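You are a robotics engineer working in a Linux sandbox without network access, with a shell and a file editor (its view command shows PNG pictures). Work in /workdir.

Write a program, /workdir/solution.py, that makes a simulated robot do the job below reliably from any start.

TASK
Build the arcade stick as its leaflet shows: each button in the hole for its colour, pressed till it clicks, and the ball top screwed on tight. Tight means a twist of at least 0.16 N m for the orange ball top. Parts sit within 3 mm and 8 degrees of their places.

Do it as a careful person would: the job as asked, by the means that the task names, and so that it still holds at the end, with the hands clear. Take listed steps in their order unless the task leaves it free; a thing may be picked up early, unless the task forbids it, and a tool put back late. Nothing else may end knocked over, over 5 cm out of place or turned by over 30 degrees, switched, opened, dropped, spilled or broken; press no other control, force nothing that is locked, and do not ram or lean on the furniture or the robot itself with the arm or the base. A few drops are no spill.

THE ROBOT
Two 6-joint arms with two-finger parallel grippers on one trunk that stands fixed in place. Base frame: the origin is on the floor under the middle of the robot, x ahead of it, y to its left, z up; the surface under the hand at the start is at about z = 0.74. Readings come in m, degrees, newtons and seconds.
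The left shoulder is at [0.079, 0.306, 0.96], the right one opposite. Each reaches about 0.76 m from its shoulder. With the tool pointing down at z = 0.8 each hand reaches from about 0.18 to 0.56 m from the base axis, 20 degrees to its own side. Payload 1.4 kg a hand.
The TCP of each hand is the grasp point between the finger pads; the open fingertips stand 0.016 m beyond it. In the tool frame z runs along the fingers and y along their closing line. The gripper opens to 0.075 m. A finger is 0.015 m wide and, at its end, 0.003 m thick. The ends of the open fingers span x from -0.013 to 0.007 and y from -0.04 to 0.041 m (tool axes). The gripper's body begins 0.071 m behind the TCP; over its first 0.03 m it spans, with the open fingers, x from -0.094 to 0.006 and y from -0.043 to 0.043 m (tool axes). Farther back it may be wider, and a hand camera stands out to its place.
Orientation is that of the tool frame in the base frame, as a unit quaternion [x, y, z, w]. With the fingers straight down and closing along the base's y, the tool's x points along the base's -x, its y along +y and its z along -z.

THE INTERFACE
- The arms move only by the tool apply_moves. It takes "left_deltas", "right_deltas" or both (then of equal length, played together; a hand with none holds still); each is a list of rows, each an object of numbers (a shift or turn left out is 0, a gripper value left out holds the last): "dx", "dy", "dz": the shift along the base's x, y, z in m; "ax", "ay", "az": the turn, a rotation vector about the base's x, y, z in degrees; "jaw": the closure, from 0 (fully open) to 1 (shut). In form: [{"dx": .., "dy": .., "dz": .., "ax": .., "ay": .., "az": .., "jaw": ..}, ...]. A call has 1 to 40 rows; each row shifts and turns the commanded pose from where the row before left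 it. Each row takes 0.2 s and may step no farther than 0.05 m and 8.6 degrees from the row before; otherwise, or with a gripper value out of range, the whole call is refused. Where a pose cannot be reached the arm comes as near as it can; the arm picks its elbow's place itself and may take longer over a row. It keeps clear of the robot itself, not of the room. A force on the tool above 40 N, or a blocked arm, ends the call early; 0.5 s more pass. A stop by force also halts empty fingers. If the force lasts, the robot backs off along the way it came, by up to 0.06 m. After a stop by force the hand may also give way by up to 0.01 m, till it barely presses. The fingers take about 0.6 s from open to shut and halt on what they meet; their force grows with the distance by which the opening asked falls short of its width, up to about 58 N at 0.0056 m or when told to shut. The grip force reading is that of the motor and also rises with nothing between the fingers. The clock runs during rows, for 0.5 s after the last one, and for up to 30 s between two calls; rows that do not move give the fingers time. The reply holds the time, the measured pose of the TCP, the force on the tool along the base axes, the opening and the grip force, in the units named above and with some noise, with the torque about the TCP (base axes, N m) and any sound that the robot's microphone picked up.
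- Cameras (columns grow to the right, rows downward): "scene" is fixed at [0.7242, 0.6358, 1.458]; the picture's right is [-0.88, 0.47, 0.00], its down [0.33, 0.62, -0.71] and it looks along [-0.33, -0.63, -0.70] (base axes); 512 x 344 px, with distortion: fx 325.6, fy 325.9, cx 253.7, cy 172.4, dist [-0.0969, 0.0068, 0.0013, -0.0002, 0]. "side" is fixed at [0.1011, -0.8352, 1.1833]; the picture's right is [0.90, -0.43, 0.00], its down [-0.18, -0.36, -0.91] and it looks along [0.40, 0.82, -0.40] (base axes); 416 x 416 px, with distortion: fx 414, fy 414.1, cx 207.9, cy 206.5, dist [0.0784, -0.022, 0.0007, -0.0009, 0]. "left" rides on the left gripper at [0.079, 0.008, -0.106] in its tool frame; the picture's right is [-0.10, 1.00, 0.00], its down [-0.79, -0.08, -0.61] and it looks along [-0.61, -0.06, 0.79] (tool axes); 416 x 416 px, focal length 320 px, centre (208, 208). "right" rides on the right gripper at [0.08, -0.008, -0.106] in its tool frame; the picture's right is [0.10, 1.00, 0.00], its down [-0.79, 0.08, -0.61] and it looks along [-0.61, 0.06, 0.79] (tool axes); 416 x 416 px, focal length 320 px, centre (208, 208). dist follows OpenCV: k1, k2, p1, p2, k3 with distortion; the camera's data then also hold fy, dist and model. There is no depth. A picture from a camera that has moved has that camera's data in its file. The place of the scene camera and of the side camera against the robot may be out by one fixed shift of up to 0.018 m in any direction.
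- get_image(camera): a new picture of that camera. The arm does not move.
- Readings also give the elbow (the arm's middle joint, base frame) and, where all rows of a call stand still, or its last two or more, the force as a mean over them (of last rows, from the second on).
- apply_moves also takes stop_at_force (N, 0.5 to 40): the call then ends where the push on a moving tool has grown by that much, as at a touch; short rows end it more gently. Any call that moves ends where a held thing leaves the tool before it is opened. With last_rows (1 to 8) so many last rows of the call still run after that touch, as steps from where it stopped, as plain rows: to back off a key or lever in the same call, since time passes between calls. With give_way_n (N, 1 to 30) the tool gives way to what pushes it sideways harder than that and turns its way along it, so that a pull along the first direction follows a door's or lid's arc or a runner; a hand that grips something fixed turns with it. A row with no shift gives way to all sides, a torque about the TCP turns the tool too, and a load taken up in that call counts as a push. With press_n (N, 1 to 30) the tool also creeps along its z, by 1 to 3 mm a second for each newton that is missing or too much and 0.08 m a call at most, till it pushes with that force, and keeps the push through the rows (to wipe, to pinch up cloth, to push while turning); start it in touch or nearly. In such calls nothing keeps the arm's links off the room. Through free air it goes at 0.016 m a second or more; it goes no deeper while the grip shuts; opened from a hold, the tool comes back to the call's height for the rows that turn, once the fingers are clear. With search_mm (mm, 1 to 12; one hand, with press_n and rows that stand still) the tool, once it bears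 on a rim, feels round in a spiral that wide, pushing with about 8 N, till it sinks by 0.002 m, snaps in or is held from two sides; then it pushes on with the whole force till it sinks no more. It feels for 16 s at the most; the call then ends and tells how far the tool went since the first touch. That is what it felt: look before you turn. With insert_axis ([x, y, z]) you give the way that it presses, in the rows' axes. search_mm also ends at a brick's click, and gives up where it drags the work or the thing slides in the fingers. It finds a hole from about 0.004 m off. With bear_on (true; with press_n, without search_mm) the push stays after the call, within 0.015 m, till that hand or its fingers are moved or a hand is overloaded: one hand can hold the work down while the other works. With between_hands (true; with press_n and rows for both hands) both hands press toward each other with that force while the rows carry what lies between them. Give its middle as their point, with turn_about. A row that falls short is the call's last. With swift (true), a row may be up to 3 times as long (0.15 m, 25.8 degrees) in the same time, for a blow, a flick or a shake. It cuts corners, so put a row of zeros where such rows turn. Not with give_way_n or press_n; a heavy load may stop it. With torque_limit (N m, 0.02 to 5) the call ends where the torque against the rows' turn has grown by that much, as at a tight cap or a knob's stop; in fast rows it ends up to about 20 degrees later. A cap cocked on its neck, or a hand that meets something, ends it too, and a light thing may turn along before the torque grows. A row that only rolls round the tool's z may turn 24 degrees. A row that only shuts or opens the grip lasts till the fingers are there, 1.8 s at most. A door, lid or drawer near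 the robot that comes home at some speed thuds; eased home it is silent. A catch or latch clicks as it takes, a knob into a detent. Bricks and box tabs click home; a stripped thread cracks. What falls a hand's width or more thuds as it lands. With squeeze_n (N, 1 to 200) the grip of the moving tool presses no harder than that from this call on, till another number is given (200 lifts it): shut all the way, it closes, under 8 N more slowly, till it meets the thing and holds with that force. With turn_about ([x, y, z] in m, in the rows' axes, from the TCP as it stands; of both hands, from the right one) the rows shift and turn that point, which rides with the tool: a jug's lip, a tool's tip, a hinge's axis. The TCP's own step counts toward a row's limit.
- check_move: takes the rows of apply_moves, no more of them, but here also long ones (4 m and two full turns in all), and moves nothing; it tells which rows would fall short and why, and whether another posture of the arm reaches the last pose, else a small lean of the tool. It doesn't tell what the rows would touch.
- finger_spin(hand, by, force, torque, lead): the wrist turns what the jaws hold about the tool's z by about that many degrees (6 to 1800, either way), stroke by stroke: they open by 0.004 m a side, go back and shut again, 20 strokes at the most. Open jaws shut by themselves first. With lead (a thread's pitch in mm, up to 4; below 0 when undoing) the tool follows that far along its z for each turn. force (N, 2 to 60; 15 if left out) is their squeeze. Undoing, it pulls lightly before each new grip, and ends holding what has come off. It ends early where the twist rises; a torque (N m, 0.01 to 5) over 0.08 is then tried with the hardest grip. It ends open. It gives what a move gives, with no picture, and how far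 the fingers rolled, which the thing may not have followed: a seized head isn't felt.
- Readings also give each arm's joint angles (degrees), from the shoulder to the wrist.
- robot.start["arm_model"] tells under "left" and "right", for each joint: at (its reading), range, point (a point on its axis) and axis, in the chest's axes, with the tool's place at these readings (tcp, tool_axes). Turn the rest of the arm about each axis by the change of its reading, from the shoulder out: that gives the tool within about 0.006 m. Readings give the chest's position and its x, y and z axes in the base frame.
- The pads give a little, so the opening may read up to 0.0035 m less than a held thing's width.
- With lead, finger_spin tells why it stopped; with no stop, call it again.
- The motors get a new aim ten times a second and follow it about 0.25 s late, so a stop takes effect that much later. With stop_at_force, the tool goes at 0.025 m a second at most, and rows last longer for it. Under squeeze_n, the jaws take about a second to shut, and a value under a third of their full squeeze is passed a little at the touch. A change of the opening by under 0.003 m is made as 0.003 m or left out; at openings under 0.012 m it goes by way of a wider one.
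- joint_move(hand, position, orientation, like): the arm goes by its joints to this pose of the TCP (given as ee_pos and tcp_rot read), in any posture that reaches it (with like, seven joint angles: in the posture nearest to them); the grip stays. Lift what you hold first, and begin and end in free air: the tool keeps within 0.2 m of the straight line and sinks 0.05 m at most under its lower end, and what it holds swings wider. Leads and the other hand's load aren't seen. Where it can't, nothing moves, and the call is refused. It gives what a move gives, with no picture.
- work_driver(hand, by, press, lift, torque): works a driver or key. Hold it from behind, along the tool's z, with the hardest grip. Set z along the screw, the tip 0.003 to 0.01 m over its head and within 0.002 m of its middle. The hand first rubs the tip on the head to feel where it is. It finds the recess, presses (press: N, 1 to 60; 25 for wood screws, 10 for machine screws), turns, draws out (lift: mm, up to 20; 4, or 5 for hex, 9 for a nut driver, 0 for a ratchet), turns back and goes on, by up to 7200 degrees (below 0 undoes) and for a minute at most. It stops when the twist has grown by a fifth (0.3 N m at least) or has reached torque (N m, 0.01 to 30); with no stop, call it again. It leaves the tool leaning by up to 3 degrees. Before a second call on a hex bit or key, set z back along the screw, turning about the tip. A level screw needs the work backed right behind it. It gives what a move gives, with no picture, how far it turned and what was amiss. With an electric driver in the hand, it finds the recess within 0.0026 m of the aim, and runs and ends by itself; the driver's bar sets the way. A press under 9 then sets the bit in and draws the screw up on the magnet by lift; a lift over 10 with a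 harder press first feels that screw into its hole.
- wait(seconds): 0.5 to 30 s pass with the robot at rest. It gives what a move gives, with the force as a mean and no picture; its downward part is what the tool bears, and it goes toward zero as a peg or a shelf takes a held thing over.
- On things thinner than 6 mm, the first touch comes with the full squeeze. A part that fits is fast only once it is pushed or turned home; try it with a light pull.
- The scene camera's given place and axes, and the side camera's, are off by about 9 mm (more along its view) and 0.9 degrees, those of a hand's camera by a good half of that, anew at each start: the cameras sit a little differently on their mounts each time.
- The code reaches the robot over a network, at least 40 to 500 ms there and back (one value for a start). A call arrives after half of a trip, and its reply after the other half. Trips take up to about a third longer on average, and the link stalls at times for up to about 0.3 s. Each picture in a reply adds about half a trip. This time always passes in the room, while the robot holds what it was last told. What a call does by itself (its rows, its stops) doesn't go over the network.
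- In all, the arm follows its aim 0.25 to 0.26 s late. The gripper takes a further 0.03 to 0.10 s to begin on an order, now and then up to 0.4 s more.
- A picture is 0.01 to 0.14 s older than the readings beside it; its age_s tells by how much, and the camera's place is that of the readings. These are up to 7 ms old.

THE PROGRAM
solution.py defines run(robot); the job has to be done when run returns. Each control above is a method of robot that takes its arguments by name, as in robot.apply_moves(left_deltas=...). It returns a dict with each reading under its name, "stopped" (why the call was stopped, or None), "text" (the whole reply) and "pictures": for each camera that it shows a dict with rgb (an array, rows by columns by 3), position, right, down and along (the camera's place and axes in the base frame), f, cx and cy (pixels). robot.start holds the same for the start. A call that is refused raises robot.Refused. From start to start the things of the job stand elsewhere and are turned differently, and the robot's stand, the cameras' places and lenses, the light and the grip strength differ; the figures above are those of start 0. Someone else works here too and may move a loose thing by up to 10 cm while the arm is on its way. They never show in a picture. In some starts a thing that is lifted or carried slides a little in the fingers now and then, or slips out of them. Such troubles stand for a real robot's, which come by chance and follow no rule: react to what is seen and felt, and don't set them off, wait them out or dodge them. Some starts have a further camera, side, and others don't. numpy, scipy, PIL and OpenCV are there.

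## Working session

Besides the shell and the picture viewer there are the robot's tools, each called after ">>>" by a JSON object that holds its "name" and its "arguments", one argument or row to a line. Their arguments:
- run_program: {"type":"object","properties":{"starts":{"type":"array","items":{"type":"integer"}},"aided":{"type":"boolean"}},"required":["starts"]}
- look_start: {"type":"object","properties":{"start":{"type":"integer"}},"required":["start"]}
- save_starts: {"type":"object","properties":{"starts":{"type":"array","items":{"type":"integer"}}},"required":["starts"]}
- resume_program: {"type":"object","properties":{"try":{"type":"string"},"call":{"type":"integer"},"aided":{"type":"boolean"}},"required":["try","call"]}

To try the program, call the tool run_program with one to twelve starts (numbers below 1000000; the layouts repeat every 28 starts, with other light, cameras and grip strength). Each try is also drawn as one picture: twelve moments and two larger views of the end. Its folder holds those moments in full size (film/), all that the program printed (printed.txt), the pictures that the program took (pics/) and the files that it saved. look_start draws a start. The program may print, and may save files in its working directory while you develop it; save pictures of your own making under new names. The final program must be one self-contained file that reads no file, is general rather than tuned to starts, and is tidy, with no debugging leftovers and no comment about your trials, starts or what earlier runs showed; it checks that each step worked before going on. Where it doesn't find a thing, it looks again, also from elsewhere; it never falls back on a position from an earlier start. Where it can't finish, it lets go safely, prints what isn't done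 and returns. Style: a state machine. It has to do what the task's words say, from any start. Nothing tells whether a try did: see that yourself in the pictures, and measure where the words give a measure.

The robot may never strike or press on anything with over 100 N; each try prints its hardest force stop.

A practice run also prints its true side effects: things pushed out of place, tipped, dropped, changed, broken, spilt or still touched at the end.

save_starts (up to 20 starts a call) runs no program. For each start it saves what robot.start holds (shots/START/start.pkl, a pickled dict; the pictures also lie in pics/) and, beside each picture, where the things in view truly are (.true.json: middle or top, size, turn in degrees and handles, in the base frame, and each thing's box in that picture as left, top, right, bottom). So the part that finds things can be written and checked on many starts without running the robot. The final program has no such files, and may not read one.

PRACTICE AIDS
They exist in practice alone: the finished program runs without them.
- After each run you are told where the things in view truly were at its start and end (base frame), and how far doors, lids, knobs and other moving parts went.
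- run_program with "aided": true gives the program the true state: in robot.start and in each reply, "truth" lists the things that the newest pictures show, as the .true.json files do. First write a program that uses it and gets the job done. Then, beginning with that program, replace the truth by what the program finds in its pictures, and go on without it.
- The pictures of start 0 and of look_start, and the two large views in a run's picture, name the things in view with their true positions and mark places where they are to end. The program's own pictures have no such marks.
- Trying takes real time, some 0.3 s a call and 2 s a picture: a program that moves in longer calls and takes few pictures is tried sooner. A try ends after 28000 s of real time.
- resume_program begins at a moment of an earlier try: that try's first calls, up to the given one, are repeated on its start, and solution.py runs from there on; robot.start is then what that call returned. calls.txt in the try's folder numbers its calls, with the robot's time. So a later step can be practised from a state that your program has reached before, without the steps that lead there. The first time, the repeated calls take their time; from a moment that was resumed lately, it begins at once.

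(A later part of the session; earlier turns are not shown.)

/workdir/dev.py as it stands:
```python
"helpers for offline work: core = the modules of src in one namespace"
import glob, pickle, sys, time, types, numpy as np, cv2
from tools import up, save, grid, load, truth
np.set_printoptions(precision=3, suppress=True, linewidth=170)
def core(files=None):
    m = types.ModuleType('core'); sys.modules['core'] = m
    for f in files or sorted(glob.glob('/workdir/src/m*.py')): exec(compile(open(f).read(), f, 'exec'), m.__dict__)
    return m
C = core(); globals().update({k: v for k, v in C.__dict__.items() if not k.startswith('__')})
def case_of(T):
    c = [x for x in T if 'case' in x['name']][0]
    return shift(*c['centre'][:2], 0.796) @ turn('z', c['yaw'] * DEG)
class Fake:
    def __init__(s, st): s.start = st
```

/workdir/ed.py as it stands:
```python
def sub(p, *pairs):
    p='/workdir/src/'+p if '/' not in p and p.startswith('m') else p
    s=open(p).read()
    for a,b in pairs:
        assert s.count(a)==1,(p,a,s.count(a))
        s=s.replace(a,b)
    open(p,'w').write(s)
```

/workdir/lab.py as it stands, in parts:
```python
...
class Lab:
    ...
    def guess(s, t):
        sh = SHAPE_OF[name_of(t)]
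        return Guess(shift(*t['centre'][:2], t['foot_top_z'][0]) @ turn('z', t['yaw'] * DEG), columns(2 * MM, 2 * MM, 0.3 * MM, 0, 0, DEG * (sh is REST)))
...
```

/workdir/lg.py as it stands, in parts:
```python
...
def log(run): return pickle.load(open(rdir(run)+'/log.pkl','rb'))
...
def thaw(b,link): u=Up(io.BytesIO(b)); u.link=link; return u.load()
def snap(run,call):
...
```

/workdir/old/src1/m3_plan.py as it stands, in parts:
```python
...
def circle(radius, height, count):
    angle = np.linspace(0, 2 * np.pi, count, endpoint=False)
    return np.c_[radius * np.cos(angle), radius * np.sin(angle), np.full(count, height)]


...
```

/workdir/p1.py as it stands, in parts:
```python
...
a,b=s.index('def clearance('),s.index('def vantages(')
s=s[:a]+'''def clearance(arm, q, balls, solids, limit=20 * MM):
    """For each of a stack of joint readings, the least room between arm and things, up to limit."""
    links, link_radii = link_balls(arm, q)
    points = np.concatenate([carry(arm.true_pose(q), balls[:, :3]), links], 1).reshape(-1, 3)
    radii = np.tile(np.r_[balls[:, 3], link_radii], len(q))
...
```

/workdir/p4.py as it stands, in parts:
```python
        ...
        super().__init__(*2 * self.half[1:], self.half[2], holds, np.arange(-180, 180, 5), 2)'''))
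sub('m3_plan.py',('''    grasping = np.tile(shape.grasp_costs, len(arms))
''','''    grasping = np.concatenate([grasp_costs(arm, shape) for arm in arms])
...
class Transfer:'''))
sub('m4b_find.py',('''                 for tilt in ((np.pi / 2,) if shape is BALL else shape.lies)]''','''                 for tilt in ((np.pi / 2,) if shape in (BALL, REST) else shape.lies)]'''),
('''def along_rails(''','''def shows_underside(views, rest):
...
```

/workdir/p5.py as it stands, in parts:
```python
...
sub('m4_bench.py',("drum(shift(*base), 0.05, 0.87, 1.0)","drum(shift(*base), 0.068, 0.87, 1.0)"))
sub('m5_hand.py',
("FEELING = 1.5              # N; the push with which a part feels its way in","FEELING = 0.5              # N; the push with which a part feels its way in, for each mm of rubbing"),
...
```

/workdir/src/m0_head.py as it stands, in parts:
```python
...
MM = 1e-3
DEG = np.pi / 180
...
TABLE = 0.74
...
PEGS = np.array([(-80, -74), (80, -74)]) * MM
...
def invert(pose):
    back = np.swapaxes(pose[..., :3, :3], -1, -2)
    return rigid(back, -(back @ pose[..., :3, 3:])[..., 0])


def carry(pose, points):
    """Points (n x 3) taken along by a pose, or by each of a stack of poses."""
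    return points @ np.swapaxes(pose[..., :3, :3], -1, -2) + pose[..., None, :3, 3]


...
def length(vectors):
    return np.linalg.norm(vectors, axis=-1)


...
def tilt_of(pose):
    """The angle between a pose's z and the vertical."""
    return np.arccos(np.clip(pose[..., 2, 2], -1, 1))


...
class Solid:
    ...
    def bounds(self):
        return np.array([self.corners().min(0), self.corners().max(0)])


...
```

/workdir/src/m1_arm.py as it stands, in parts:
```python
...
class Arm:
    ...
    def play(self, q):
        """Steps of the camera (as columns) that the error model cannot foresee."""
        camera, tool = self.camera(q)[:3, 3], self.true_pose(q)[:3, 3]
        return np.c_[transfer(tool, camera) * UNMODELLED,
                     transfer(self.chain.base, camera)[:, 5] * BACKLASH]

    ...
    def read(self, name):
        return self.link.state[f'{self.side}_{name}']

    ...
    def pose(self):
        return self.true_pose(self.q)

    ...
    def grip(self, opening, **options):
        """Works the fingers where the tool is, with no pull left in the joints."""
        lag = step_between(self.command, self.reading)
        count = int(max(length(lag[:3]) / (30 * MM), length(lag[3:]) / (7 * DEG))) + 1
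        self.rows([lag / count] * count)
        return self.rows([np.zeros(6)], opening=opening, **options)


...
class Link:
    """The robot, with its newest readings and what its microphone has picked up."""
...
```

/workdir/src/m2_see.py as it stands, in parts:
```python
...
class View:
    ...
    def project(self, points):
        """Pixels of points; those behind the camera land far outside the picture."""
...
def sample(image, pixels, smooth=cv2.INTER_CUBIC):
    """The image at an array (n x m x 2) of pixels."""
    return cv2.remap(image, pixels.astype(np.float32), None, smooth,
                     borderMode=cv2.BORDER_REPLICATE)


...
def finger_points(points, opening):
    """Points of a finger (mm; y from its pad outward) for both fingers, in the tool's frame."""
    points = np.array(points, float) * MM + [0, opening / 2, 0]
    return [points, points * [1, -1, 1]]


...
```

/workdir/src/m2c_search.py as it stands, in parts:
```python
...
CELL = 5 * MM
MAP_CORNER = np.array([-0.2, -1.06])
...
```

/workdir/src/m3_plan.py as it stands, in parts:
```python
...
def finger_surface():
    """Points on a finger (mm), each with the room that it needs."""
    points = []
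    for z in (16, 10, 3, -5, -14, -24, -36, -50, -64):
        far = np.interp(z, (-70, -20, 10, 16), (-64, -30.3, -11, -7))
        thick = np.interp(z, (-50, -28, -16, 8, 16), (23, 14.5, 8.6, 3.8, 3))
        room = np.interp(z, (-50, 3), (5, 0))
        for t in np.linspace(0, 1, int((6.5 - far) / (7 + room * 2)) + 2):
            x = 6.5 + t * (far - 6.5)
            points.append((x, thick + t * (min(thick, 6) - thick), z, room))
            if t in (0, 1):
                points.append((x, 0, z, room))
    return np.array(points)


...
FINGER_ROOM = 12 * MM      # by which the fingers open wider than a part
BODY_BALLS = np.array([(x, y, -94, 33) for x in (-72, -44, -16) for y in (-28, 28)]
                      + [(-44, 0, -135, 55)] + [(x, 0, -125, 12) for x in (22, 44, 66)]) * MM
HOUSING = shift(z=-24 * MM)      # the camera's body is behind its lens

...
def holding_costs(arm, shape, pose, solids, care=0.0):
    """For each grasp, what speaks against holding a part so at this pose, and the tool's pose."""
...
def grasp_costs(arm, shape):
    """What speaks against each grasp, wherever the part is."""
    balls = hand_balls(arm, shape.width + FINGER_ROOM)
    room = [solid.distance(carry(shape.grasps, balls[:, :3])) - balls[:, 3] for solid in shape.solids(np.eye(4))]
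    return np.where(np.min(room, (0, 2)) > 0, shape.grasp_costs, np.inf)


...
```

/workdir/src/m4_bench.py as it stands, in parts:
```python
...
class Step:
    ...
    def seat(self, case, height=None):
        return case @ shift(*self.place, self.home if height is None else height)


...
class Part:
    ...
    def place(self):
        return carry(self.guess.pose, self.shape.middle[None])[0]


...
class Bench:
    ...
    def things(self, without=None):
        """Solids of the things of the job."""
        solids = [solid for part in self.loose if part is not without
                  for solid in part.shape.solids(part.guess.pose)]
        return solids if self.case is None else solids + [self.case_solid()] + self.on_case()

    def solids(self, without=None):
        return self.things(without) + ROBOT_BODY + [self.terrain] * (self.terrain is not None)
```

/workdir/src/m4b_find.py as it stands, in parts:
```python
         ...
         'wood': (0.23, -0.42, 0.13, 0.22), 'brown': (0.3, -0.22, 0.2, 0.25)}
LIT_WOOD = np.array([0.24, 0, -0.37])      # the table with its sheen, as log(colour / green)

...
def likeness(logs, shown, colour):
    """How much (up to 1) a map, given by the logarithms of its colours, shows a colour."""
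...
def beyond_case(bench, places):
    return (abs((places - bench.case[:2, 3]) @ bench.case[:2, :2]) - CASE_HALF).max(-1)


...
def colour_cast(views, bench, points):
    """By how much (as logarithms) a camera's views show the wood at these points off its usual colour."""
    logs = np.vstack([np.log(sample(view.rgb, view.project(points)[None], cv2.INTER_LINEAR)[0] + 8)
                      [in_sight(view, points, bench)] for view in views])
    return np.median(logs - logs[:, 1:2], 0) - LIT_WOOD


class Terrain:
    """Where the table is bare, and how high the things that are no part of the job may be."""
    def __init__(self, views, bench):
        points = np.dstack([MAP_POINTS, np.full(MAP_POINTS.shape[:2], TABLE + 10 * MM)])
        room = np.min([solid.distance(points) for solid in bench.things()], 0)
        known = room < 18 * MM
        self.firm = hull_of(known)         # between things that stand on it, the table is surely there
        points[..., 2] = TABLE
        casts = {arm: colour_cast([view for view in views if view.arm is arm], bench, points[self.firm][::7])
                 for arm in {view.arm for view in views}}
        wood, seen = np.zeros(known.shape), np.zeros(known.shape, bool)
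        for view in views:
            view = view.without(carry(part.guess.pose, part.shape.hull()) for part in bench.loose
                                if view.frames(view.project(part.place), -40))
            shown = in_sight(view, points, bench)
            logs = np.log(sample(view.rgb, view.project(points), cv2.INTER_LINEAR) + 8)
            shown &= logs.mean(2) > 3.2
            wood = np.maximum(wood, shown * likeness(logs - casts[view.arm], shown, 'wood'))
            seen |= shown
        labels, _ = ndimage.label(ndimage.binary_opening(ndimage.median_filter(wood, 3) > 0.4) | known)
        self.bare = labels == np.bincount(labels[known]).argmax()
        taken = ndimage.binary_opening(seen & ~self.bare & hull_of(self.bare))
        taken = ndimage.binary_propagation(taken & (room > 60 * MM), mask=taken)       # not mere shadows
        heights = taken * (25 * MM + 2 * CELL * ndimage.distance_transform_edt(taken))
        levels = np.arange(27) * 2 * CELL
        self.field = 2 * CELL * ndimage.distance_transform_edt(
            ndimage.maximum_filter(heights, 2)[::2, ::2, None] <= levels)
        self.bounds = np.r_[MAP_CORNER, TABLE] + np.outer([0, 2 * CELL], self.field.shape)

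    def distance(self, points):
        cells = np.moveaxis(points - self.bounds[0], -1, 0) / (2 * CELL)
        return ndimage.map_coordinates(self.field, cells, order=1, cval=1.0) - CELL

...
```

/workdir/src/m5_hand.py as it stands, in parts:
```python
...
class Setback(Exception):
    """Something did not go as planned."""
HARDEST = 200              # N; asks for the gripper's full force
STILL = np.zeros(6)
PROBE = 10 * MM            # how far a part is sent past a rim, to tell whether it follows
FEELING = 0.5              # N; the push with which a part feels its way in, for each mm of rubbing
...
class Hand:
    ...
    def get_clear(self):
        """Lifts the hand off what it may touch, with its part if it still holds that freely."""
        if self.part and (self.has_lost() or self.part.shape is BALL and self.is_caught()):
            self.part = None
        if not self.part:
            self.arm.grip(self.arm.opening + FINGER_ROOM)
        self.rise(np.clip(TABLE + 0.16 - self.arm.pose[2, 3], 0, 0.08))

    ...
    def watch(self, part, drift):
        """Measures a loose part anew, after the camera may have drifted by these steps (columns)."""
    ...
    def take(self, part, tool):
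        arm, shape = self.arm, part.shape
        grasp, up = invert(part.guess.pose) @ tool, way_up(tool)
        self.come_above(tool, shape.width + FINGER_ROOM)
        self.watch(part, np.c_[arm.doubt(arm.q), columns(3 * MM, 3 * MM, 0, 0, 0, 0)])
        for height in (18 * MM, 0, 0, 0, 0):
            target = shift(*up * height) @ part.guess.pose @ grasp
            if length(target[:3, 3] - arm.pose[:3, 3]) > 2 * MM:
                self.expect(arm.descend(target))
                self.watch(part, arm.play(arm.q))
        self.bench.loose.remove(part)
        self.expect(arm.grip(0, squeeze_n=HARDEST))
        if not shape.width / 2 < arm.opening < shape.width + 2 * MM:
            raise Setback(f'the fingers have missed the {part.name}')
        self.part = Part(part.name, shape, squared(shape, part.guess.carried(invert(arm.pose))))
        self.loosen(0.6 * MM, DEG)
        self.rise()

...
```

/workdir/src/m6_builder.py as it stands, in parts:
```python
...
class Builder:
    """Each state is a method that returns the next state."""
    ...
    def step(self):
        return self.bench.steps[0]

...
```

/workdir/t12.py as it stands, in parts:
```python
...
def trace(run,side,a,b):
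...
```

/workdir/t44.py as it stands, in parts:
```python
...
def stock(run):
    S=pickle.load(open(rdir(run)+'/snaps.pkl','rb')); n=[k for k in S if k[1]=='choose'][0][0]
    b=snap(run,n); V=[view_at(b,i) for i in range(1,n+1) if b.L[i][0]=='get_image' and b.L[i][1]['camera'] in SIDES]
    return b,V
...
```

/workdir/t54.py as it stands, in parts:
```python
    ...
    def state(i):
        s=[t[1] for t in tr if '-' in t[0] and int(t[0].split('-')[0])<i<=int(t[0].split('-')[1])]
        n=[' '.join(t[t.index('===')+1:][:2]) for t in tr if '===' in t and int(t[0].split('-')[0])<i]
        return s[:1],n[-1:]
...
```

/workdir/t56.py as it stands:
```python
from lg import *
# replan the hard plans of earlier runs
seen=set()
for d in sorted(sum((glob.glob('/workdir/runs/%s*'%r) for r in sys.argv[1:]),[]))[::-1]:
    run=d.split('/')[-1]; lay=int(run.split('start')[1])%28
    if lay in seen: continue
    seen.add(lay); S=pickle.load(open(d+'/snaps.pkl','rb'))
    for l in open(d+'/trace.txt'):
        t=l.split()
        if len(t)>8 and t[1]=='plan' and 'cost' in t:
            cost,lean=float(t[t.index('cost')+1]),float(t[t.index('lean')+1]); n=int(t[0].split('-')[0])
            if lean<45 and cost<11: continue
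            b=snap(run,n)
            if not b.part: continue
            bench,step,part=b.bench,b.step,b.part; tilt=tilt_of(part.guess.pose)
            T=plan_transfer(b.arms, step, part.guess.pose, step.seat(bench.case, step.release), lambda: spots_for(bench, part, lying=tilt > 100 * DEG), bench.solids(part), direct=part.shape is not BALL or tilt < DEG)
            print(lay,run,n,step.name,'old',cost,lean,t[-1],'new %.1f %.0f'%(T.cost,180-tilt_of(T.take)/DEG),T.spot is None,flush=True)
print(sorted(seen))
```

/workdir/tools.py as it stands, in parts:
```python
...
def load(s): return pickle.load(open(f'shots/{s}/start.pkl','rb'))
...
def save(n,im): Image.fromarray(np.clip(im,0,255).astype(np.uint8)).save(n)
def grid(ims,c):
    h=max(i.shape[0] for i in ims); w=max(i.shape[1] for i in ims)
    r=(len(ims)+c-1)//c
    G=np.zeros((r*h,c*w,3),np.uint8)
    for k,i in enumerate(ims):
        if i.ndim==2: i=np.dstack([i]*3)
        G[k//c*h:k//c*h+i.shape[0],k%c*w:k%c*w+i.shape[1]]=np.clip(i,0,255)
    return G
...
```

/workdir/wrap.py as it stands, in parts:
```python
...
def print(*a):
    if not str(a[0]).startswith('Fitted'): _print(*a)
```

View /workdir/v/a.png

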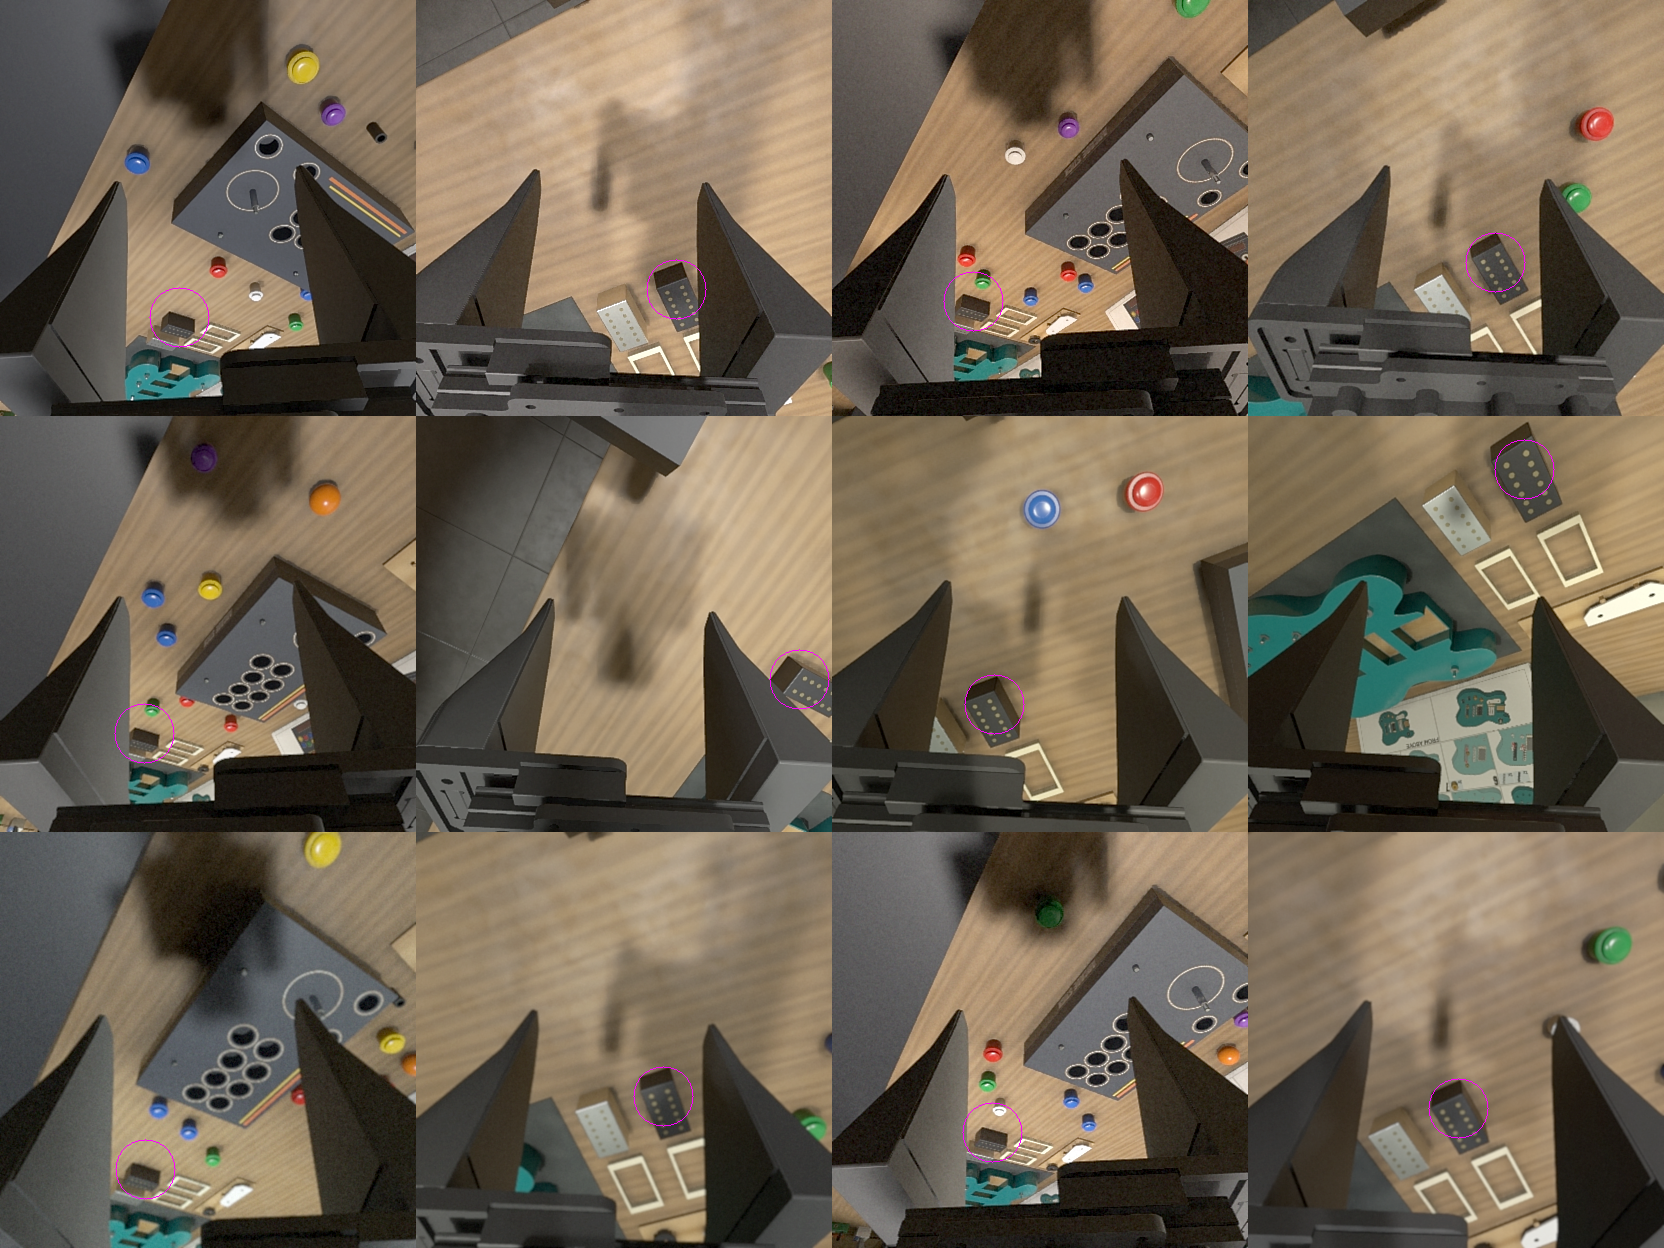

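```bash
cd /workdir; python3 - <<'E'
from ed import sub
sub('m4b_find.py',
("LIT_WOOD = np.array([0.24, 0, -0.37])      # the table with its sheen, as log(colour / green)",
 "LIT_WOOD = np.array([4.94, 4.7, 4.33])      # the table with its sheen, as logarithms of its colours"),
("    return np.median(logs - logs[:, 1:2], 0) - LIT_WOOD","    return np.median(logs - logs[:, 1:2], 0) + np.median(logs[:, 1]) - LIT_WOOD"),
("""            logs = np.log(sample(view.rgb, view.project(points), cv2.INTER_LINEAR) + 8)
            shown &= logs.mean(2) > 3.2
            wood = np.maximum(wood, shown * likeness(logs - casts[view.arm], shown, 'wood'))
""","""            logs = np.log(sample(view.rgb, view.project(points), cv2.INTER_LINEAR) + 8) - casts[view.arm]
            shown &= logs.mean(2) > LIT_WOOD.mean() - 0.7       # dark things take on the wood's tint
            wood = np.maximum(wood, shown * likeness(logs, shown, 'wood'))
"""))
sub('m3_plan.py',
("""BODY_BALLS = np.array([(x, y, -94, 33) for x in (-72, -44, -16) for y in (-28, 28)]
""","""BODY_BALLS = np.array([(x, y, -94, 33) for x in (-72, -44, -16) for y in (-28, 28)]
                      + [(x, y, -71, 16) for x in (-83, -62) for y in (-32, 0, 32)]
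"""))
E
cat > t63.py <<'E'
from lg import *
from t44 import stock
ims=[]
for run in sys.argv[1:]:
    b,V=stock(run); t=Terrain(V,b.bench)
    P=[x for x in b.L[0][2]['truth'] if 'pickup' in x['name']]
    print(run,[(x['centre'],(t.distance(np.array([[*x['centre'][:2],0.774]]))*1e3).round(0)) for x in P], 'parts',(min(t.distance(p.place[None])[0] for p in b.bench.loose)*1e3).round(0),(min(b.bench.terrain.distance(p.place[None])[0] for p in b.bench.loose)*1e3).round(0))
    h=(t.field<=0).sum(2); im=np.dstack([np.clip(cv2.resize(np.float32(h),t.bare.shape[::-1],interpolation=0)*50,0,255),t.bare*120,t.firm*120]).astype(np.uint8)
    for x in b.L[0][2]['truth']: cv2.circle(im,tuple(np.int32((np.array(x['centre'][:2])-MAP_CORNER)/CELL)[::-1]),3,(255,255,0),1)
    im=np.ascontiguousarray(im[::-1,::-1]); cv2.putText(im,run,(3,12),0,0.45,(255,255,255),1); ims.append(im)
save('v/a.png',grid(ims,4))
E
time python3 t63.py $(cd runs; ls -d 036_* 035_*)
```

```text
035_start37 [([0.48, -0.54, 0.757], array([-5.]))] parts 45.0 49.0
035_start42 [([0.43, -0.59, 0.757], array([-5.]))] parts 65.0 65.0
035_start44 [([0.48, -0.44, 0.757], array([-5.]))] parts 76.0 76.0
035_start48 [([0.43, -0.54, 0.757], array([-5.]))] parts 83.0 83.0
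035_start49 [] parts 80.0 80.0
035_start51 [] parts 76.0 76.0
035_start52 [([0.48, -0.59, 0.757], array([-5.]))] parts 59.0 59.0
035_start53 [([0.48, -0.49, 0.757], array([-5.]))] parts 43.0 49.0
035_start54 [] parts 60.0 60.0
035_start55 [([0.43, -0.59, 0.757], array([-5.]))] parts 85.0 85.0
035_start61 [([0.43, -0.59, 0.757], array([-5.]))] parts 70.0 72.0
035_start69 [([0.48, -0.59, 0.757], array([-5.]))] parts 51.0 55.0
036_start56 [([0.43, -0.54, 0.757], array([-5.]))] parts 38.0 55.0
036_start57 [([0.48, -0.44, 0.757], array([-5.]))] parts 48.0 48.0
036_start58 [([0.43, -0.44, 0.757], array([-5.]))] parts 76.0 78.0
036_start59 [([0.43, -0.54, 0.757], array([-5.]))] parts 56.0 56.0
036_start60 [([0.43, -0.54, 0.757], array([-5.]))] parts 53.0 53.0
036_start62 [([0.43, -0.54, 0.757], array([-5.]))] parts 54.0 54.0
036_start64 [([0.43, -0.54, 0.757], array([-5.]))] parts 54.0 54.0
036_start66 [] parts 96.0 99.0
036_start67 [([0.43, -0.54, 0.757], array([-5.]))] parts 66.0 66.0
036_start68 [([0.43, -0.44, 0.757], array([-5.]))] parts 73.0 73.0
036_start71 [] parts 78.0 78.0
036_start73 [([0.43, -0.49, 0.757], array([-5.]))] parts 74.0 74.0
real	0m51.563s
user	0m50.179s
sys	0m0.896s
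```

View /workdir/v/a.png

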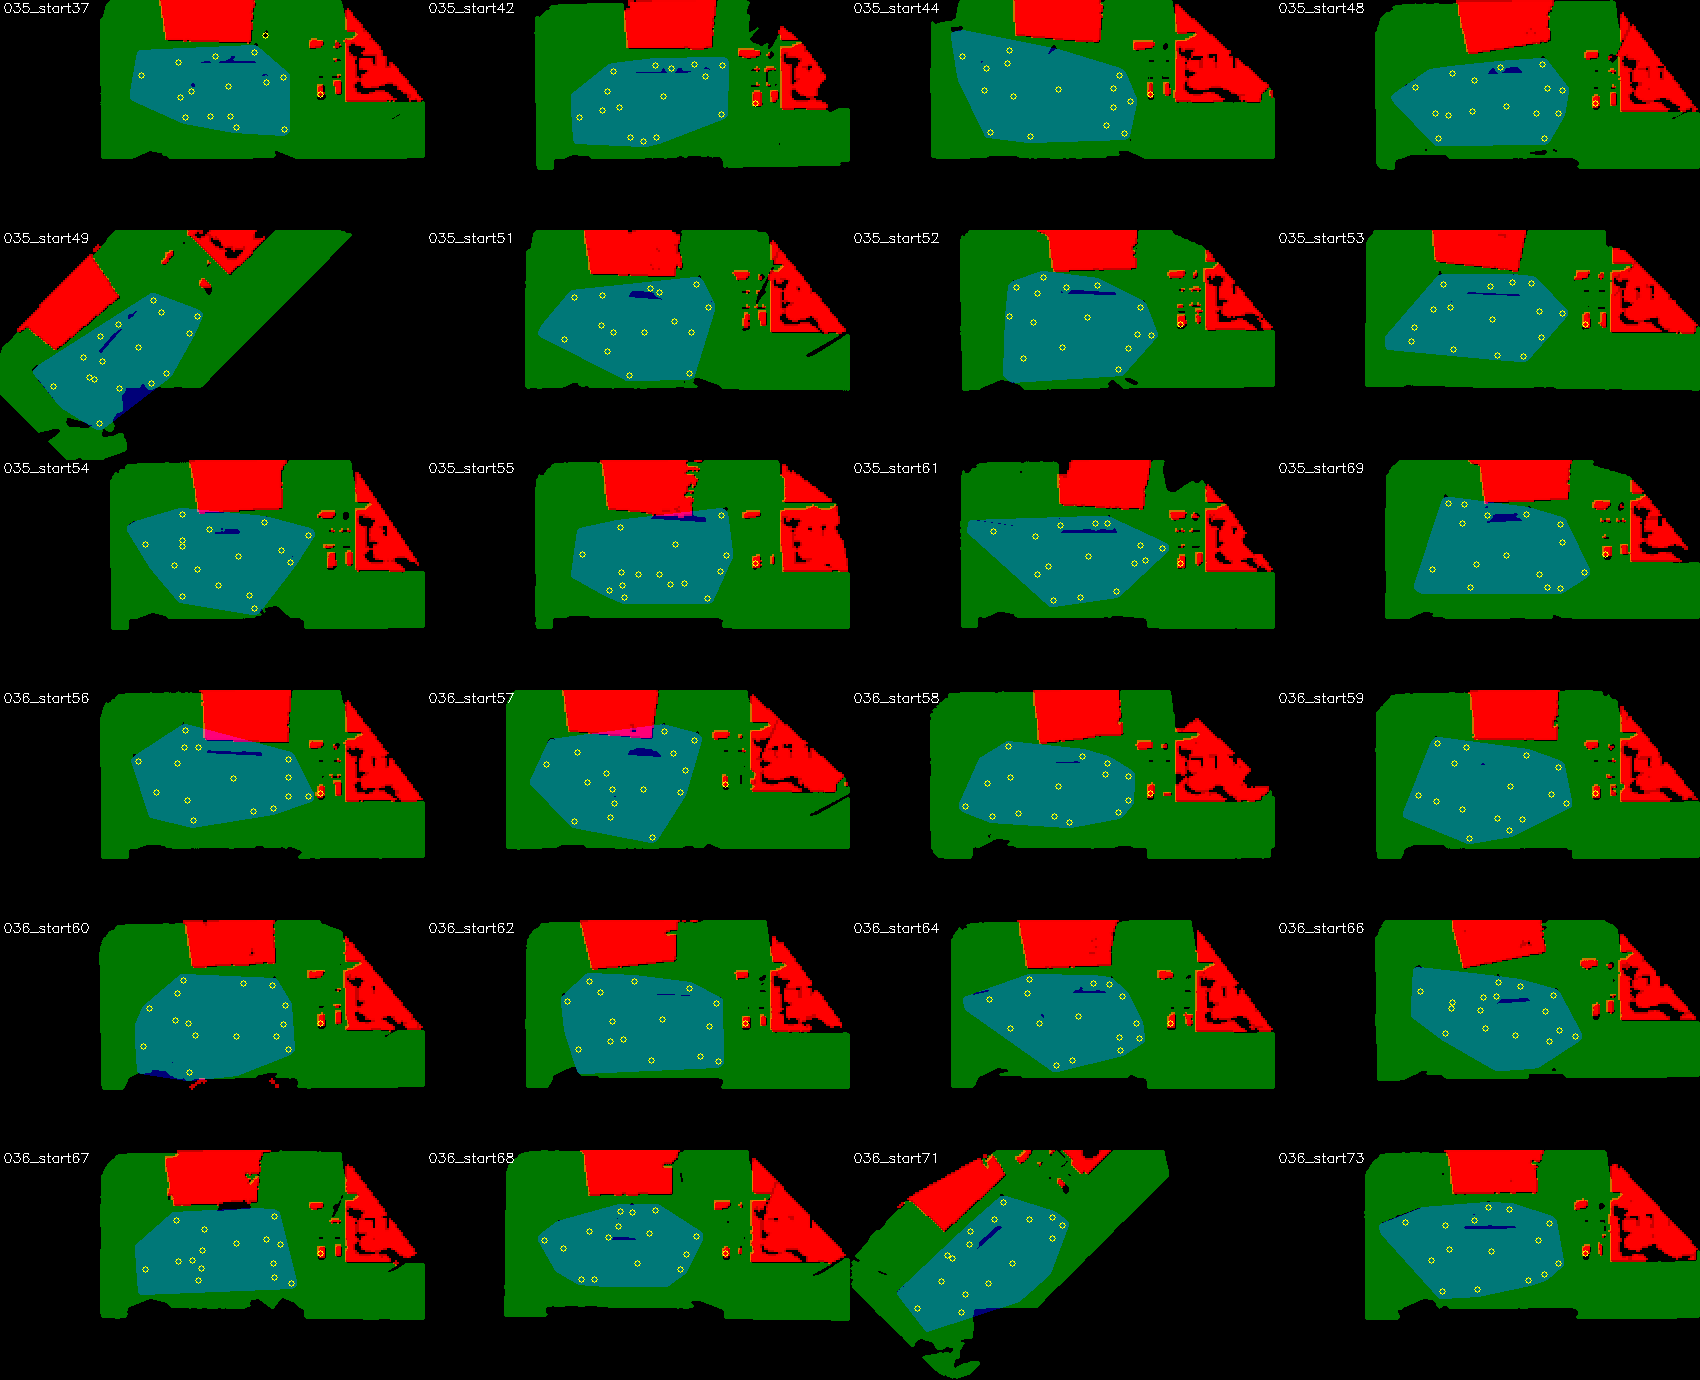

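```bash
cd /workdir; python3 - <<'E'
from ed import sub
sub('m4b_find.py',
("        taken = ndimage.binary_propagation(taken & (room > 60 * MM), mask=taken)       # not mere shadows\n",
"        taken = ndimage.binary_propagation(taken & (room > 60 * MM), mask=taken)       # not mere shadows\n        taken = ndimage.binary_fill_holes(taken)\n"))
E
python3 t60.py; cat > t64.py <<'E'
from lg import *
for run,i in [('034_start21',176),('035_start49',174)]:
    b=snap(run,i); L=b.L
    for x in L[1:i+1]: b.link.state.update(x[2])
    arm=b.hands[0].arm; inv=invert(arm.pose)@b.bench.case
    print('case corners in tool',(carry(inv,np.array([(x,y,0) for x in (-.15,.15) for y in (-.1,.1)]))*1e3).round(0).tolist(),'pegs',(carry(inv,np.c_[PEGS,[.008,.008]])*1e3).round(0).tolist())
    for k in (172,174,176):
        print(k,L[k][2].get('left_wrist_force'),L[k][2].get('left_ft_torque'),L[k][2].get('left_ee_pos'),L[k][2].get('left_joint angles'))
    E=np.vstack([np.c_[np.linspace(-.15,.15,61),np.full(61,-.1),np.zeros(61)],np.c_[np.full(41,-.15),np.linspace(-.1,.1,41),np.zeros(41)]]); P=carry(inv,E); k=length(P-[-.058,.038,-.04]).argsort()[:5]; print((P[k]*1e3).round(0).tolist())
E
python3 t64.py
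```

```text
034_start21 176 tcp [0.184 0.308 0.78 ] F [ 0.5 -4.1 16. ] tool: r [-63.  42. -29.] dir [ 0.28 -0.23 -0.93] base [0.26  0.337 0.785] part [0.18  0.309 0.762] tilt 0
     lean 21 [0.06  0.3   0.935] ball [  94.    9. -124.   16.] 2.8 | [0.364 0.373 0.768] ball [-83.  32. -71.  16.] 4.6
035_start49 174 tcp [0.184 0.308 0.779] F [-1.4 -3.2 14.1] tool: r [-60.  39. -36.] dir [ 0.39 -0.22 -0.89] base [0.26  0.333 0.792] part [0.18  0.309 0.762] tilt 0
     lean 21 [0.06  0.3   0.935] ball [  94.    9. -125.   16.] 1.8 | [0.363 0.374 0.768] ball [-83.  32. -71.  16.] 4.6
034_start26 517 tcp [0.489 0.328 0.772] F [-5.1  1.  12.8] tool: r [  7. -21.  -5.] dir [ 0.04  0.25 -0.97] base [0.493 0.306 0.776] part [0.522 0.336 0.749] tilt 0
     lean 15 table ball [ 7. 29. 16.  0.] 15.3 | [0.06  0.3   0.935] ball -6 146.9
035_start69 329 tcp [ 0.542 -0.277  0.764] F [-3.2 -1.5  6.7] tool: r [-91.  14. -68.] dir [ 0.5  -0.43 -0.75] base [ 0.563 -0.388  0.749] part [ 0.536 -0.263  0.75 ] tilt 180
     lean 44 table ball [-83. -32. -71.  16.] 0.7 | [ 0.472 -0.092  0.768] ball [ 7. 26. 16.  0.] 72.5
036_start59 277 tcp [ 0.408 -0.413  0.786] F [-3.3 -4.6 34.3] tool: r [-85. -42. -60.] dir [ 0.55  0.08 -0.83] base [ 0.417 -0.524  0.772] part [ 0.407 -0.401  0.757] tilt 82
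     lean 40 table ball [ -7. -26.  16.   0.] 23.6 | terrain ball [-72. -28. -94.  33.] 56.0
036_start59 241 tcp [ 0.412 -0.419  0.775] F [-0.9 -2.  15.3] tool: r [-90. -23. -41.] dir [ 0.43 -0.1  -0.9 ] base [ 0.417 -0.519  0.762] part [ 0.41  -0.411  0.757] tilt 82
     lean 32 table ball [-7. 26. 16.  0.] 17.0 | terrain ball [-72. -28. -94.  33.] 57.5
036_start58 994 tcp [ 0.29  -0.089  0.765] F [-1.2  1.1  8.5] tool: r [-88. -42. -60.] dir [ 0.47  0.24 -0.85] base [0.271 0.022 0.748] part [ 0.295 -0.095  0.757] tilt 161
     lean 40 [0.028 0.    0.838] ball -1 -0.1 | table ball [ -7. -26.  16.   0.] 3.8
036_start71 500 tcp [0.444 0.452 0.759] F [-1.5 -0.4  9.8] tool: r [ 1. 22.  1.] dir [ 0.15  0.02 -0.99] base [0.435 0.473 0.758] part [0.438 0.45  0.741] tilt 0
     lean 0 table ball [  7. -30.  16.   0.] 2.9 | [0.383 0.25  0.768] ball [  7. -44. -36.   4.] 5.3
036_start56 534 tcp [0.493 0.146 0.764] F [-10.8  -0.7  35. ] tool: r [ 114.   10. -109.] dir [-0.66 -0.23 -0.71] base [0.391 0.263 0.735] part [0.495 0.137 0.749] tilt 90
     lean 54 [0.436 0.281 0.749] ball [  94.    9. -125.   16.] -12.7 | table ball [  94.    9. -125.   16.] 4.5
case corners in tool [[20.0, 86.0, -9.0], [-74.0, 259.0, -44.0], [-222.0, -65.0, -103.0], [-316.0, 109.0, -138.0]] pegs [[-46.0, 73.0, -43.0], [-175.0, -7.0, -93.0]]
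172 [0.7, -0.3, -0.2] [0.0, 0.02, -0.02] [0.1873, 0.3079, 0.7956] [2.2, 20.4, 0.0, 138.1, 43.6, 91.9, -9.7]
174 [-1.3, -1.8, 8.2] [0.23, -0.63, -0.16] [0.1821, 0.3089, 0.783] [2.1, 22.6, 0.0, 139.7, 40.0, 92.1, -9.7]
176 [0.5, -4.1, 16.0] [0.47, -1.2, -0.36] [0.1828, 0.3091, 0.784] [2.1, 23.5, 0.0, 138.7, 41.1, 92.2, -9.5]
[[-57.0, 38.0, -39.0], [-61.0, 36.0, -40.0], [-53.0, 41.0, -37.0], [-65.0, 33.0, -42.0], [-49.0, 43.0, -36.0]]
case corners in tool [[21.0, 86.0, -9.0], [-73.0, 260.0, -42.0], [-222.0, -63.0, -102.0], [-316.0, 110.0, -135.0]] pegs [[-45.0, 74.0, -43.0], [-175.0, -6.0, -92.0]]
172 [-0.5, -1.9, 6.8] [0.22, -0.58, -0.12] [0.1833, 0.3085, 0.7828] [2.4, 22.4, 0.0, 139.7, 39.8, 92.1, -9.7]
174 [-1.4, -3.2, 14.1] [0.4, -1.06, -0.29] [0.1835, 0.3086, 0.7832] [2.5, 23.2, 0.0, 139.0, 40.5, 92.4, -9.1]
176 [0.4, -0.4, 0.2] [0.02, 0.01, 0.0] [0.1824, 0.3085, 0.7846] [2.7, 23.1, 0.0, 139.0, 41.0, 92.5, -9.0]
[[-60.0, 36.0, -40.0], [-56.0, 39.0, -39.0], [-64.0, 34.0, -42.0], [-52.0, 41.0, -37.0], [-68.0, 31.0, -43.0]]
```

```bash
cd /workdir; cat > t65.py <<'E'
from lg import *
# points near the hand that things have occupied without a force (free) or with one
G=np.array([(x,y,z) for x in np.arange(-100,-5,5) for y in (0,5,10,15,20,25) for z in np.arange(-65,15,5)],float)
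free=np.zeros(len(G),int); ex={}
for d in sorted(sum((glob.glob('/workdir/runs/%s*'%r) for r in sys.argv[1:]),[])):
    run=d.split('/')[-1]
    if not os.path.exists(d+'/snaps.pkl'): continue
    S=pickle.load(open(d+'/snaps.pkl','rb')); L=log(run); link=Link(Fake(L[0][2])); keys=[k for k in S if k[0]!='terrain']
    spans=[tuple(map(int,l.split()[0].split('-'))) for l in open(d+'/trace.txt') if l.split()[1] in('pick','bring','press','hand_over','screw')]
    last=None
    for a,z in spans:
        key=[k for k in keys if k[0]<=a][-1]; b=Builder.__new__(Builder); b.__dict__.update(thaw(S[key],link)); b.bench.terrain=None
        sol=b.bench.things(b.part)
        for i in range(a+1,z+1):
            link.state.update(L[i][2])
            if L[i][0]!='apply_moves': continue
            arm=b.hands['right_deltas' in L[i][1]].arm
            if arm.pose[2,3]>0.85 or length(np.array(arm.read('wrist_force')))>2: continue
            for P in finger_points(G,arm.opening):
                P=carry(arm.pose,P); D=P[:,2]-TABLE
                for s in sol:
                    if (s.bounds[0]<P.max(0)).all() and (s.bounds[1]>P.min(0)).all(): D=np.minimum(D,s.distance(P))
                free+=D<-0.0005
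                for k in np.flatnonzero(D<-0.0005): ex[k]=run,i
F=free.reshape(19,6,16)
for j,y in enumerate((0,5,10,15,20,25)):
    print('y',y,'   x=',' '.join('%3d'%x for x in np.arange(-100,-5,5)))
    for k,z in enumerate(np.arange(-65,15,5)): print('   z=%3d '%z,' '.join('%3d'%min(n,999) if n else '  .' for n in F[:,j,k]))
E
time python3 t65.py 033 034 035 036 | sed -n '1,17p;35,51p;52,68p'
```

```text
y 0    x= -100 -95 -90 -85 -80 -75 -70 -65 -60 -55 -50 -45 -40 -35 -30 -25 -20 -15 -10
   z=-65    .   .   .   .   .   .   .   .   .   .   .   .   .   .   .   .   .   .   .
   z=-60    .   .   .   .   .   .   .   .   .   .   .   .   .   .   .   .   .   .   .
   z=-55   21   .   .   .   .   .   .   .   .   .   .   .   .   .   .   .   .   .   .
   z=-50   42  24   3   .   .   .   .   .   .   .   .   .   .   .   .   .   .   .   .
   z=-45   62  36  32   6   .   .   .   .   .   .   .   .   .   .   .   .   .   .   .
   z=-40   85  65  42  31   6   .   .   .   .   .   .   .   .   .   .   .   .   .   .
   z=-35   99  86  77  46  31  10   .   .   .   .   .   .   .   .   .   .   .   .   .
   z=-30  123 109  97  82  58  39  12   3   2   2   .   .   .   .   .   .   .   .   .
   z=-25  172 157 139 119 101  71  48  25  15   7   1   .   .   .   .   .   .   .   .
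   z=-20  297 262 233 198 176 145 119  87  47  38  11   .   .   .   .   .   .   .   .
   z=-15  328 296 266 229 212 181 160 134  93  62  29   .   .   .   .   .   .   .   .
   z=-10  350 321 283 247 244 210 186 154 127  93  53  14   .   .   .   .   .   .   .
   z= -5  385 351 316 286 266 242 230 195 156 128  93  41  24   .   .   .   .   .   .
   z=  0  468 434 384 348 319 296 271 244 208 168 125  95  49  26   .   .   .   .   .
   z=  5  581 541 501 439 395 341 317 280 241 220 195 147 124  75  45  18   7   .   .
   z= 10  752 698 634 574 538 483 460 405 353 311 271 263 271 270 218  99  45   .   .
y 10    x= -100 -95 -90 -85 -80 -75 -70 -65 -60 -55 -50 -45 -40 -35 -30 -25 -20 -15 -10
   z=-65    .   .   .   .   .   .   .   .   .   .   .   .   .   .   .   .   .   .   .
   z=-60    .   .   .   .   .   .   .   .   .   .   .   .   .   .   .   .   .   .   .
   z=-55   21   .   .   .   .   .   .   .   .   .   .   .   .   .   .   .   .   .   .
   z=-50   43  26   3   .   .   .   .   .   .   .   .   .   .   .   .   .   .   .   .
   z=-45   66  37  34   8   2   .   .   .   .   .   .   .   .   .   .   .   .   .   .
   z=-40   87  65  43  35   9   3   2   .   .   .   .   .   .   .   .   .   .   .   .
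   z=-35  105  85  78  50  36  13   .   .   .   .   .   .   .   .   .   .   .   .   .
   z=-30  128 114 104  92  66  45  14   6   2   1   .   .   .   .   .   .   .   .   .
   z=-25  178 162 148 134 110  79  62  28  19   4   .   .   .   .   .   .   .   .   .
   z=-20  305 274 258 231 198 171 141  95  57  34   7   .   .   .   .   .   .   .   .
   z=-15  338 309 294 263 237 206 180 143 101  58  25   .   .   .   .   .   .   .   .
   z=-10  362 337 314 292 273 235 201 159 134  92  54  14   .   .   .   .   .   .   .
   z= -5  396 373 357 340 302 277 253 211 169 129  95  43  25   .   .   .   .   .   .
   z=  0  473 458 425 401 369 343 309 267 229 176 129 101  51  31   .   .   .   .   .
   z=  5  601 564 536 491 443 384 353 298 262 218 186 151 123  83  54  31  17   3   1
   z= 10  761 721 688 656 593 535 478 394 342 284 238 248 331 319 243 200 143   7   3
y 15    x= -100 -95 -90 -85 -80 -75 -70 -65 -60 -55 -50 -45 -40 -35 -30 -25 -20 -15 -10
   z=-65    .   .   .   .   .   .   .   .   .   .   .   .   .   .   .   .   .   .   .
   z=-60    .   .   .   .   .   .   .   .   .   .   .   .   .   .   .   .   .   .   .
   z=-55   23   .   .   .   .   .   .   .   .   .   .   .   .   .   .   .   .   .   .
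   z=-50   43  29   2   .   .   .   .   .   .   .   .   .   .   .   .   .   .   .   .
   z=-45   67  41  34   8   2   .   .   .   .   .   .   .   .   .   .   .   .   .   .
   z=-40   88  68  44  36   9   3   2   2   .   .   .   .   .   .   .   .   .   .   .
   z=-35  108  88  79  52  37  15   3   3   1   1   .   .   .   .   .   .   .   .   .
   z=-30  133 115 105  92  66  47  17   9   2   2   .   .   .   .   .   .   .   .   .
   z=-25  186 167 149 137 114  87  65  40  23   9   4   2   .   .   .   .   .   .   .
   z=-20  320 283 261 245 206 190 157 119  83  39  10   2   .   .   .   .   .   .   .
   z=-15  353 319 297 278 247 227 192 170 129  64  29   2   .   .   .   .   .   .   .
   z=-10  375 348 318 311 287 255 218 189 159  99  63  25   .   .   .   .   .   .   1
   z= -5  414 388 363 358 317 304 270 243 200 144 105  55  25   .   .   .   .   .   1
   z=  0  487 468 430 425 387 375 330 303 265 190 143 109  58  31   .   .   .   1   1
   z=  5  621 580 543 520 466 421 378 343 299 240 204 149 118  83  51  30  13   6   5
   z= 10  773 734 708 677 630 575 521 432 379 295 257 211 284 285 222 186 120  18  14
real	2m0.599s
user	2m0.100s
sys	0m0.268s
```

```bash
cd /workdir; python3 - <<'E'
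from ed import sub
sub('m3_plan.py',
("""                      + [(x, y, -71, 16) for x in (-83, -62) for y in (-32, 0, 32)]
""",""),
("""    for z in (16, 10, 3, -5, -14, -24, -36, -50, -64):
        far = np.interp(z, (-70, -20, 10, 16), (-64, -30.3, -11, -7))
""","""    for z in (16, 10, 3, -5, -14, -24, -36, -48, -60):
        far = np.interp(z, (-60, -20, 10, 16), (-92, -43, -11, -7))
"""),
("thick + t * (min(thick, 6) - thick)","thick + t * (min(thick, 1.5 + thick / 2) - thick)"))
sub('m5_hand.py',
("""                self.watch(part, arm.play(arm.q))
        self.bench.loose.remove(part)
""","""                self.watch(part, arm.play(arm.q))
            if arm.read('wrist_force')[2] > HELD_UP:
                break
        if length((part.guess.pose @ grasp - arm.pose)[:3, 3]) > 7 * MM:
            raise Setback(f'the hand does not get at the {part.name}')
        self.bench.loose.remove(part)
"""),
("STILL = np.zeros(6)\n","HELD_UP = 8                # N; an upward force that tells of something under the hand\nSTILL = np.zeros(6)\n"),
("""        if not self.part:
            self.arm.grip(self.arm.opening + FINGER_ROOM)
""","""        if not self.part:
            self.arm.grip(self.arm.opening + FINGER_ROOM * (self.arm.read('grip_force') > 2))
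"""))
E
sed -i 's/if lean<45 and cost<11: continue/if lean<45 and cost<8: continue/' t56.py; timeout 570 python3 t56.py 035 034 033 032 031 030 | awk '{print}' | python3 -c "
import sys
for l in sys.stdin:
    t=l.split()
    if 'old' in t:
        o,n=float(t[t.index('old')+1]),float(t[t.index('new')+1])
        if abs(o-n)>2: print(l,end='')
    else: print(l)"
```

```text
13 035_start69 321 blue button old 30.4 45.0 spot new 43.4 40 False
25 035_start53 463 ball top old 19.6 55.0 spot new 27.2 55 False
24 035_start52 122 purple button old 8.3 40.0 direct new inf 180 True
9 035_start37 212 green button old 20.3 60.0 direct new 24.6 58 True
22 034_start22 443 ball top old 16.5 55.0 spot new 20.3 52 False
7 033_start7 419 ball top old 21.1 35.0 direct new 17.2 35 True
19 033_start19 368 dust washer old 27.0 45.0 direct new 23.1 45 True
3 030_start3 120 purple button old 8.3 25.0 direct new 5.5 10 True
3 030_start3 521 palm rest old 14.0 15.0 direct new 10.9 15 True
3 030_start3 538 palm rest old 13.7 15.0 direct new 10.7 15 True
2 030_start2 515 palm rest old 9.2 0.0 direct new 6.4 0 True
1 030_start1 505 palm rest old 17.0 20.0 direct new 14.1 20 True
1 030_start1 522 palm rest old 16.4 20.0 direct new 13.5 20 True
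[1, 2, 3, 4, 5, 6, 7, 8, 9, 10, 11, 12, 13, 14, 15, 16, 17, 18, 19, 20, 21, 22, 23, 24, 25, 26, 27]
```

```bash
cd /workdir; grep -v colour runs/035_start52/trace.txt | sed -n 8,24p; cat > t66.py <<'E'
from lg import *
b=snap(sys.argv[1],int(sys.argv[2])); bench,step,part=b.bench,b.step,b.part
print(part.name,part.place,tilt_of(part.guess.pose)/DEG,'beyond case',beyond_case(bench,part.place[:2]), 'seat', step.seat(bench.case)[:3,3])
S=bench.solids(part)
for arm in b.arms:
    c,t=holding_costs(arm,part.shape,part.guess.pose,S); s=holding_costs(arm,part.shape,step.seat(bench.case,step.release),S,step.care)[0]; g=grasp_costs(arm,part.shape)
    print(arm.side,'take',c.min(),np.isfinite(c).sum(),'seat',s.min(),np.isfinite(s).sum(),'grasp',np.isfinite(g).sum(),'take+grasp',(c+g).min(),'all',(c+s+g).min())
    for nm,SS in (('no terrain',S[:-1]),('nothing',[])):
        print('   ',nm,(holding_costs(arm,part.shape,part.guess.pose,SS)[0]+g).min())
E
python3 t66.py 035_start52 122
```

```text
117-118 inspect 1s 0.61/0.6 0.61/1.4 
118-122 press 3s  
122-122 choose 0s  === purple button 
122-122 plan 0s  right cost 8.3 lean 40 direct
122-151 make_room 37s  
151-151 plan 1s  left cost 11.0 lean 50 direct
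151-156 pick 5s 0.08/1.4 SETBACK the purple button is not where it was seen
156-159 recover 1s  
159-163 reassess 4s  
163-172 search 8s 0.24/2.1 0.37/0.2 0.35/2.5 0.66/0.4 0.55/2.6 0.75/0.7 
172-172 choose 0s  === purple button 
172-176 study 7s 0.31/2.4 0.07/0.1 0.26/1.3 0.74/1.0 0.32/2.0 0.76/1.2 
176-176 plan 1s  right cost 8.8 lean 35 direct
176-185 pick 5s 0.60/0.7 
185-193 bring 5s 0.54/2.1 
193-194 inspect 1s 0.55/0.5 0.63/2.4 
194-198 press 3s  
purple button [ 0.66  -0.017  0.762] 0.0 beyond case 0.04771390972764969 seat [ 0.588 -0.066  0.775]
right take inf 0 seat 1.7599515715763512 38 grasp 308 take+grasp inf all inf
    no terrain inf
    nothing 1.5644245000466281
left take inf 0 seat 3.606489752805533 36 grasp 308 take+grasp inf all inf
    no terrain inf
    nothing 1.631886802277517
```

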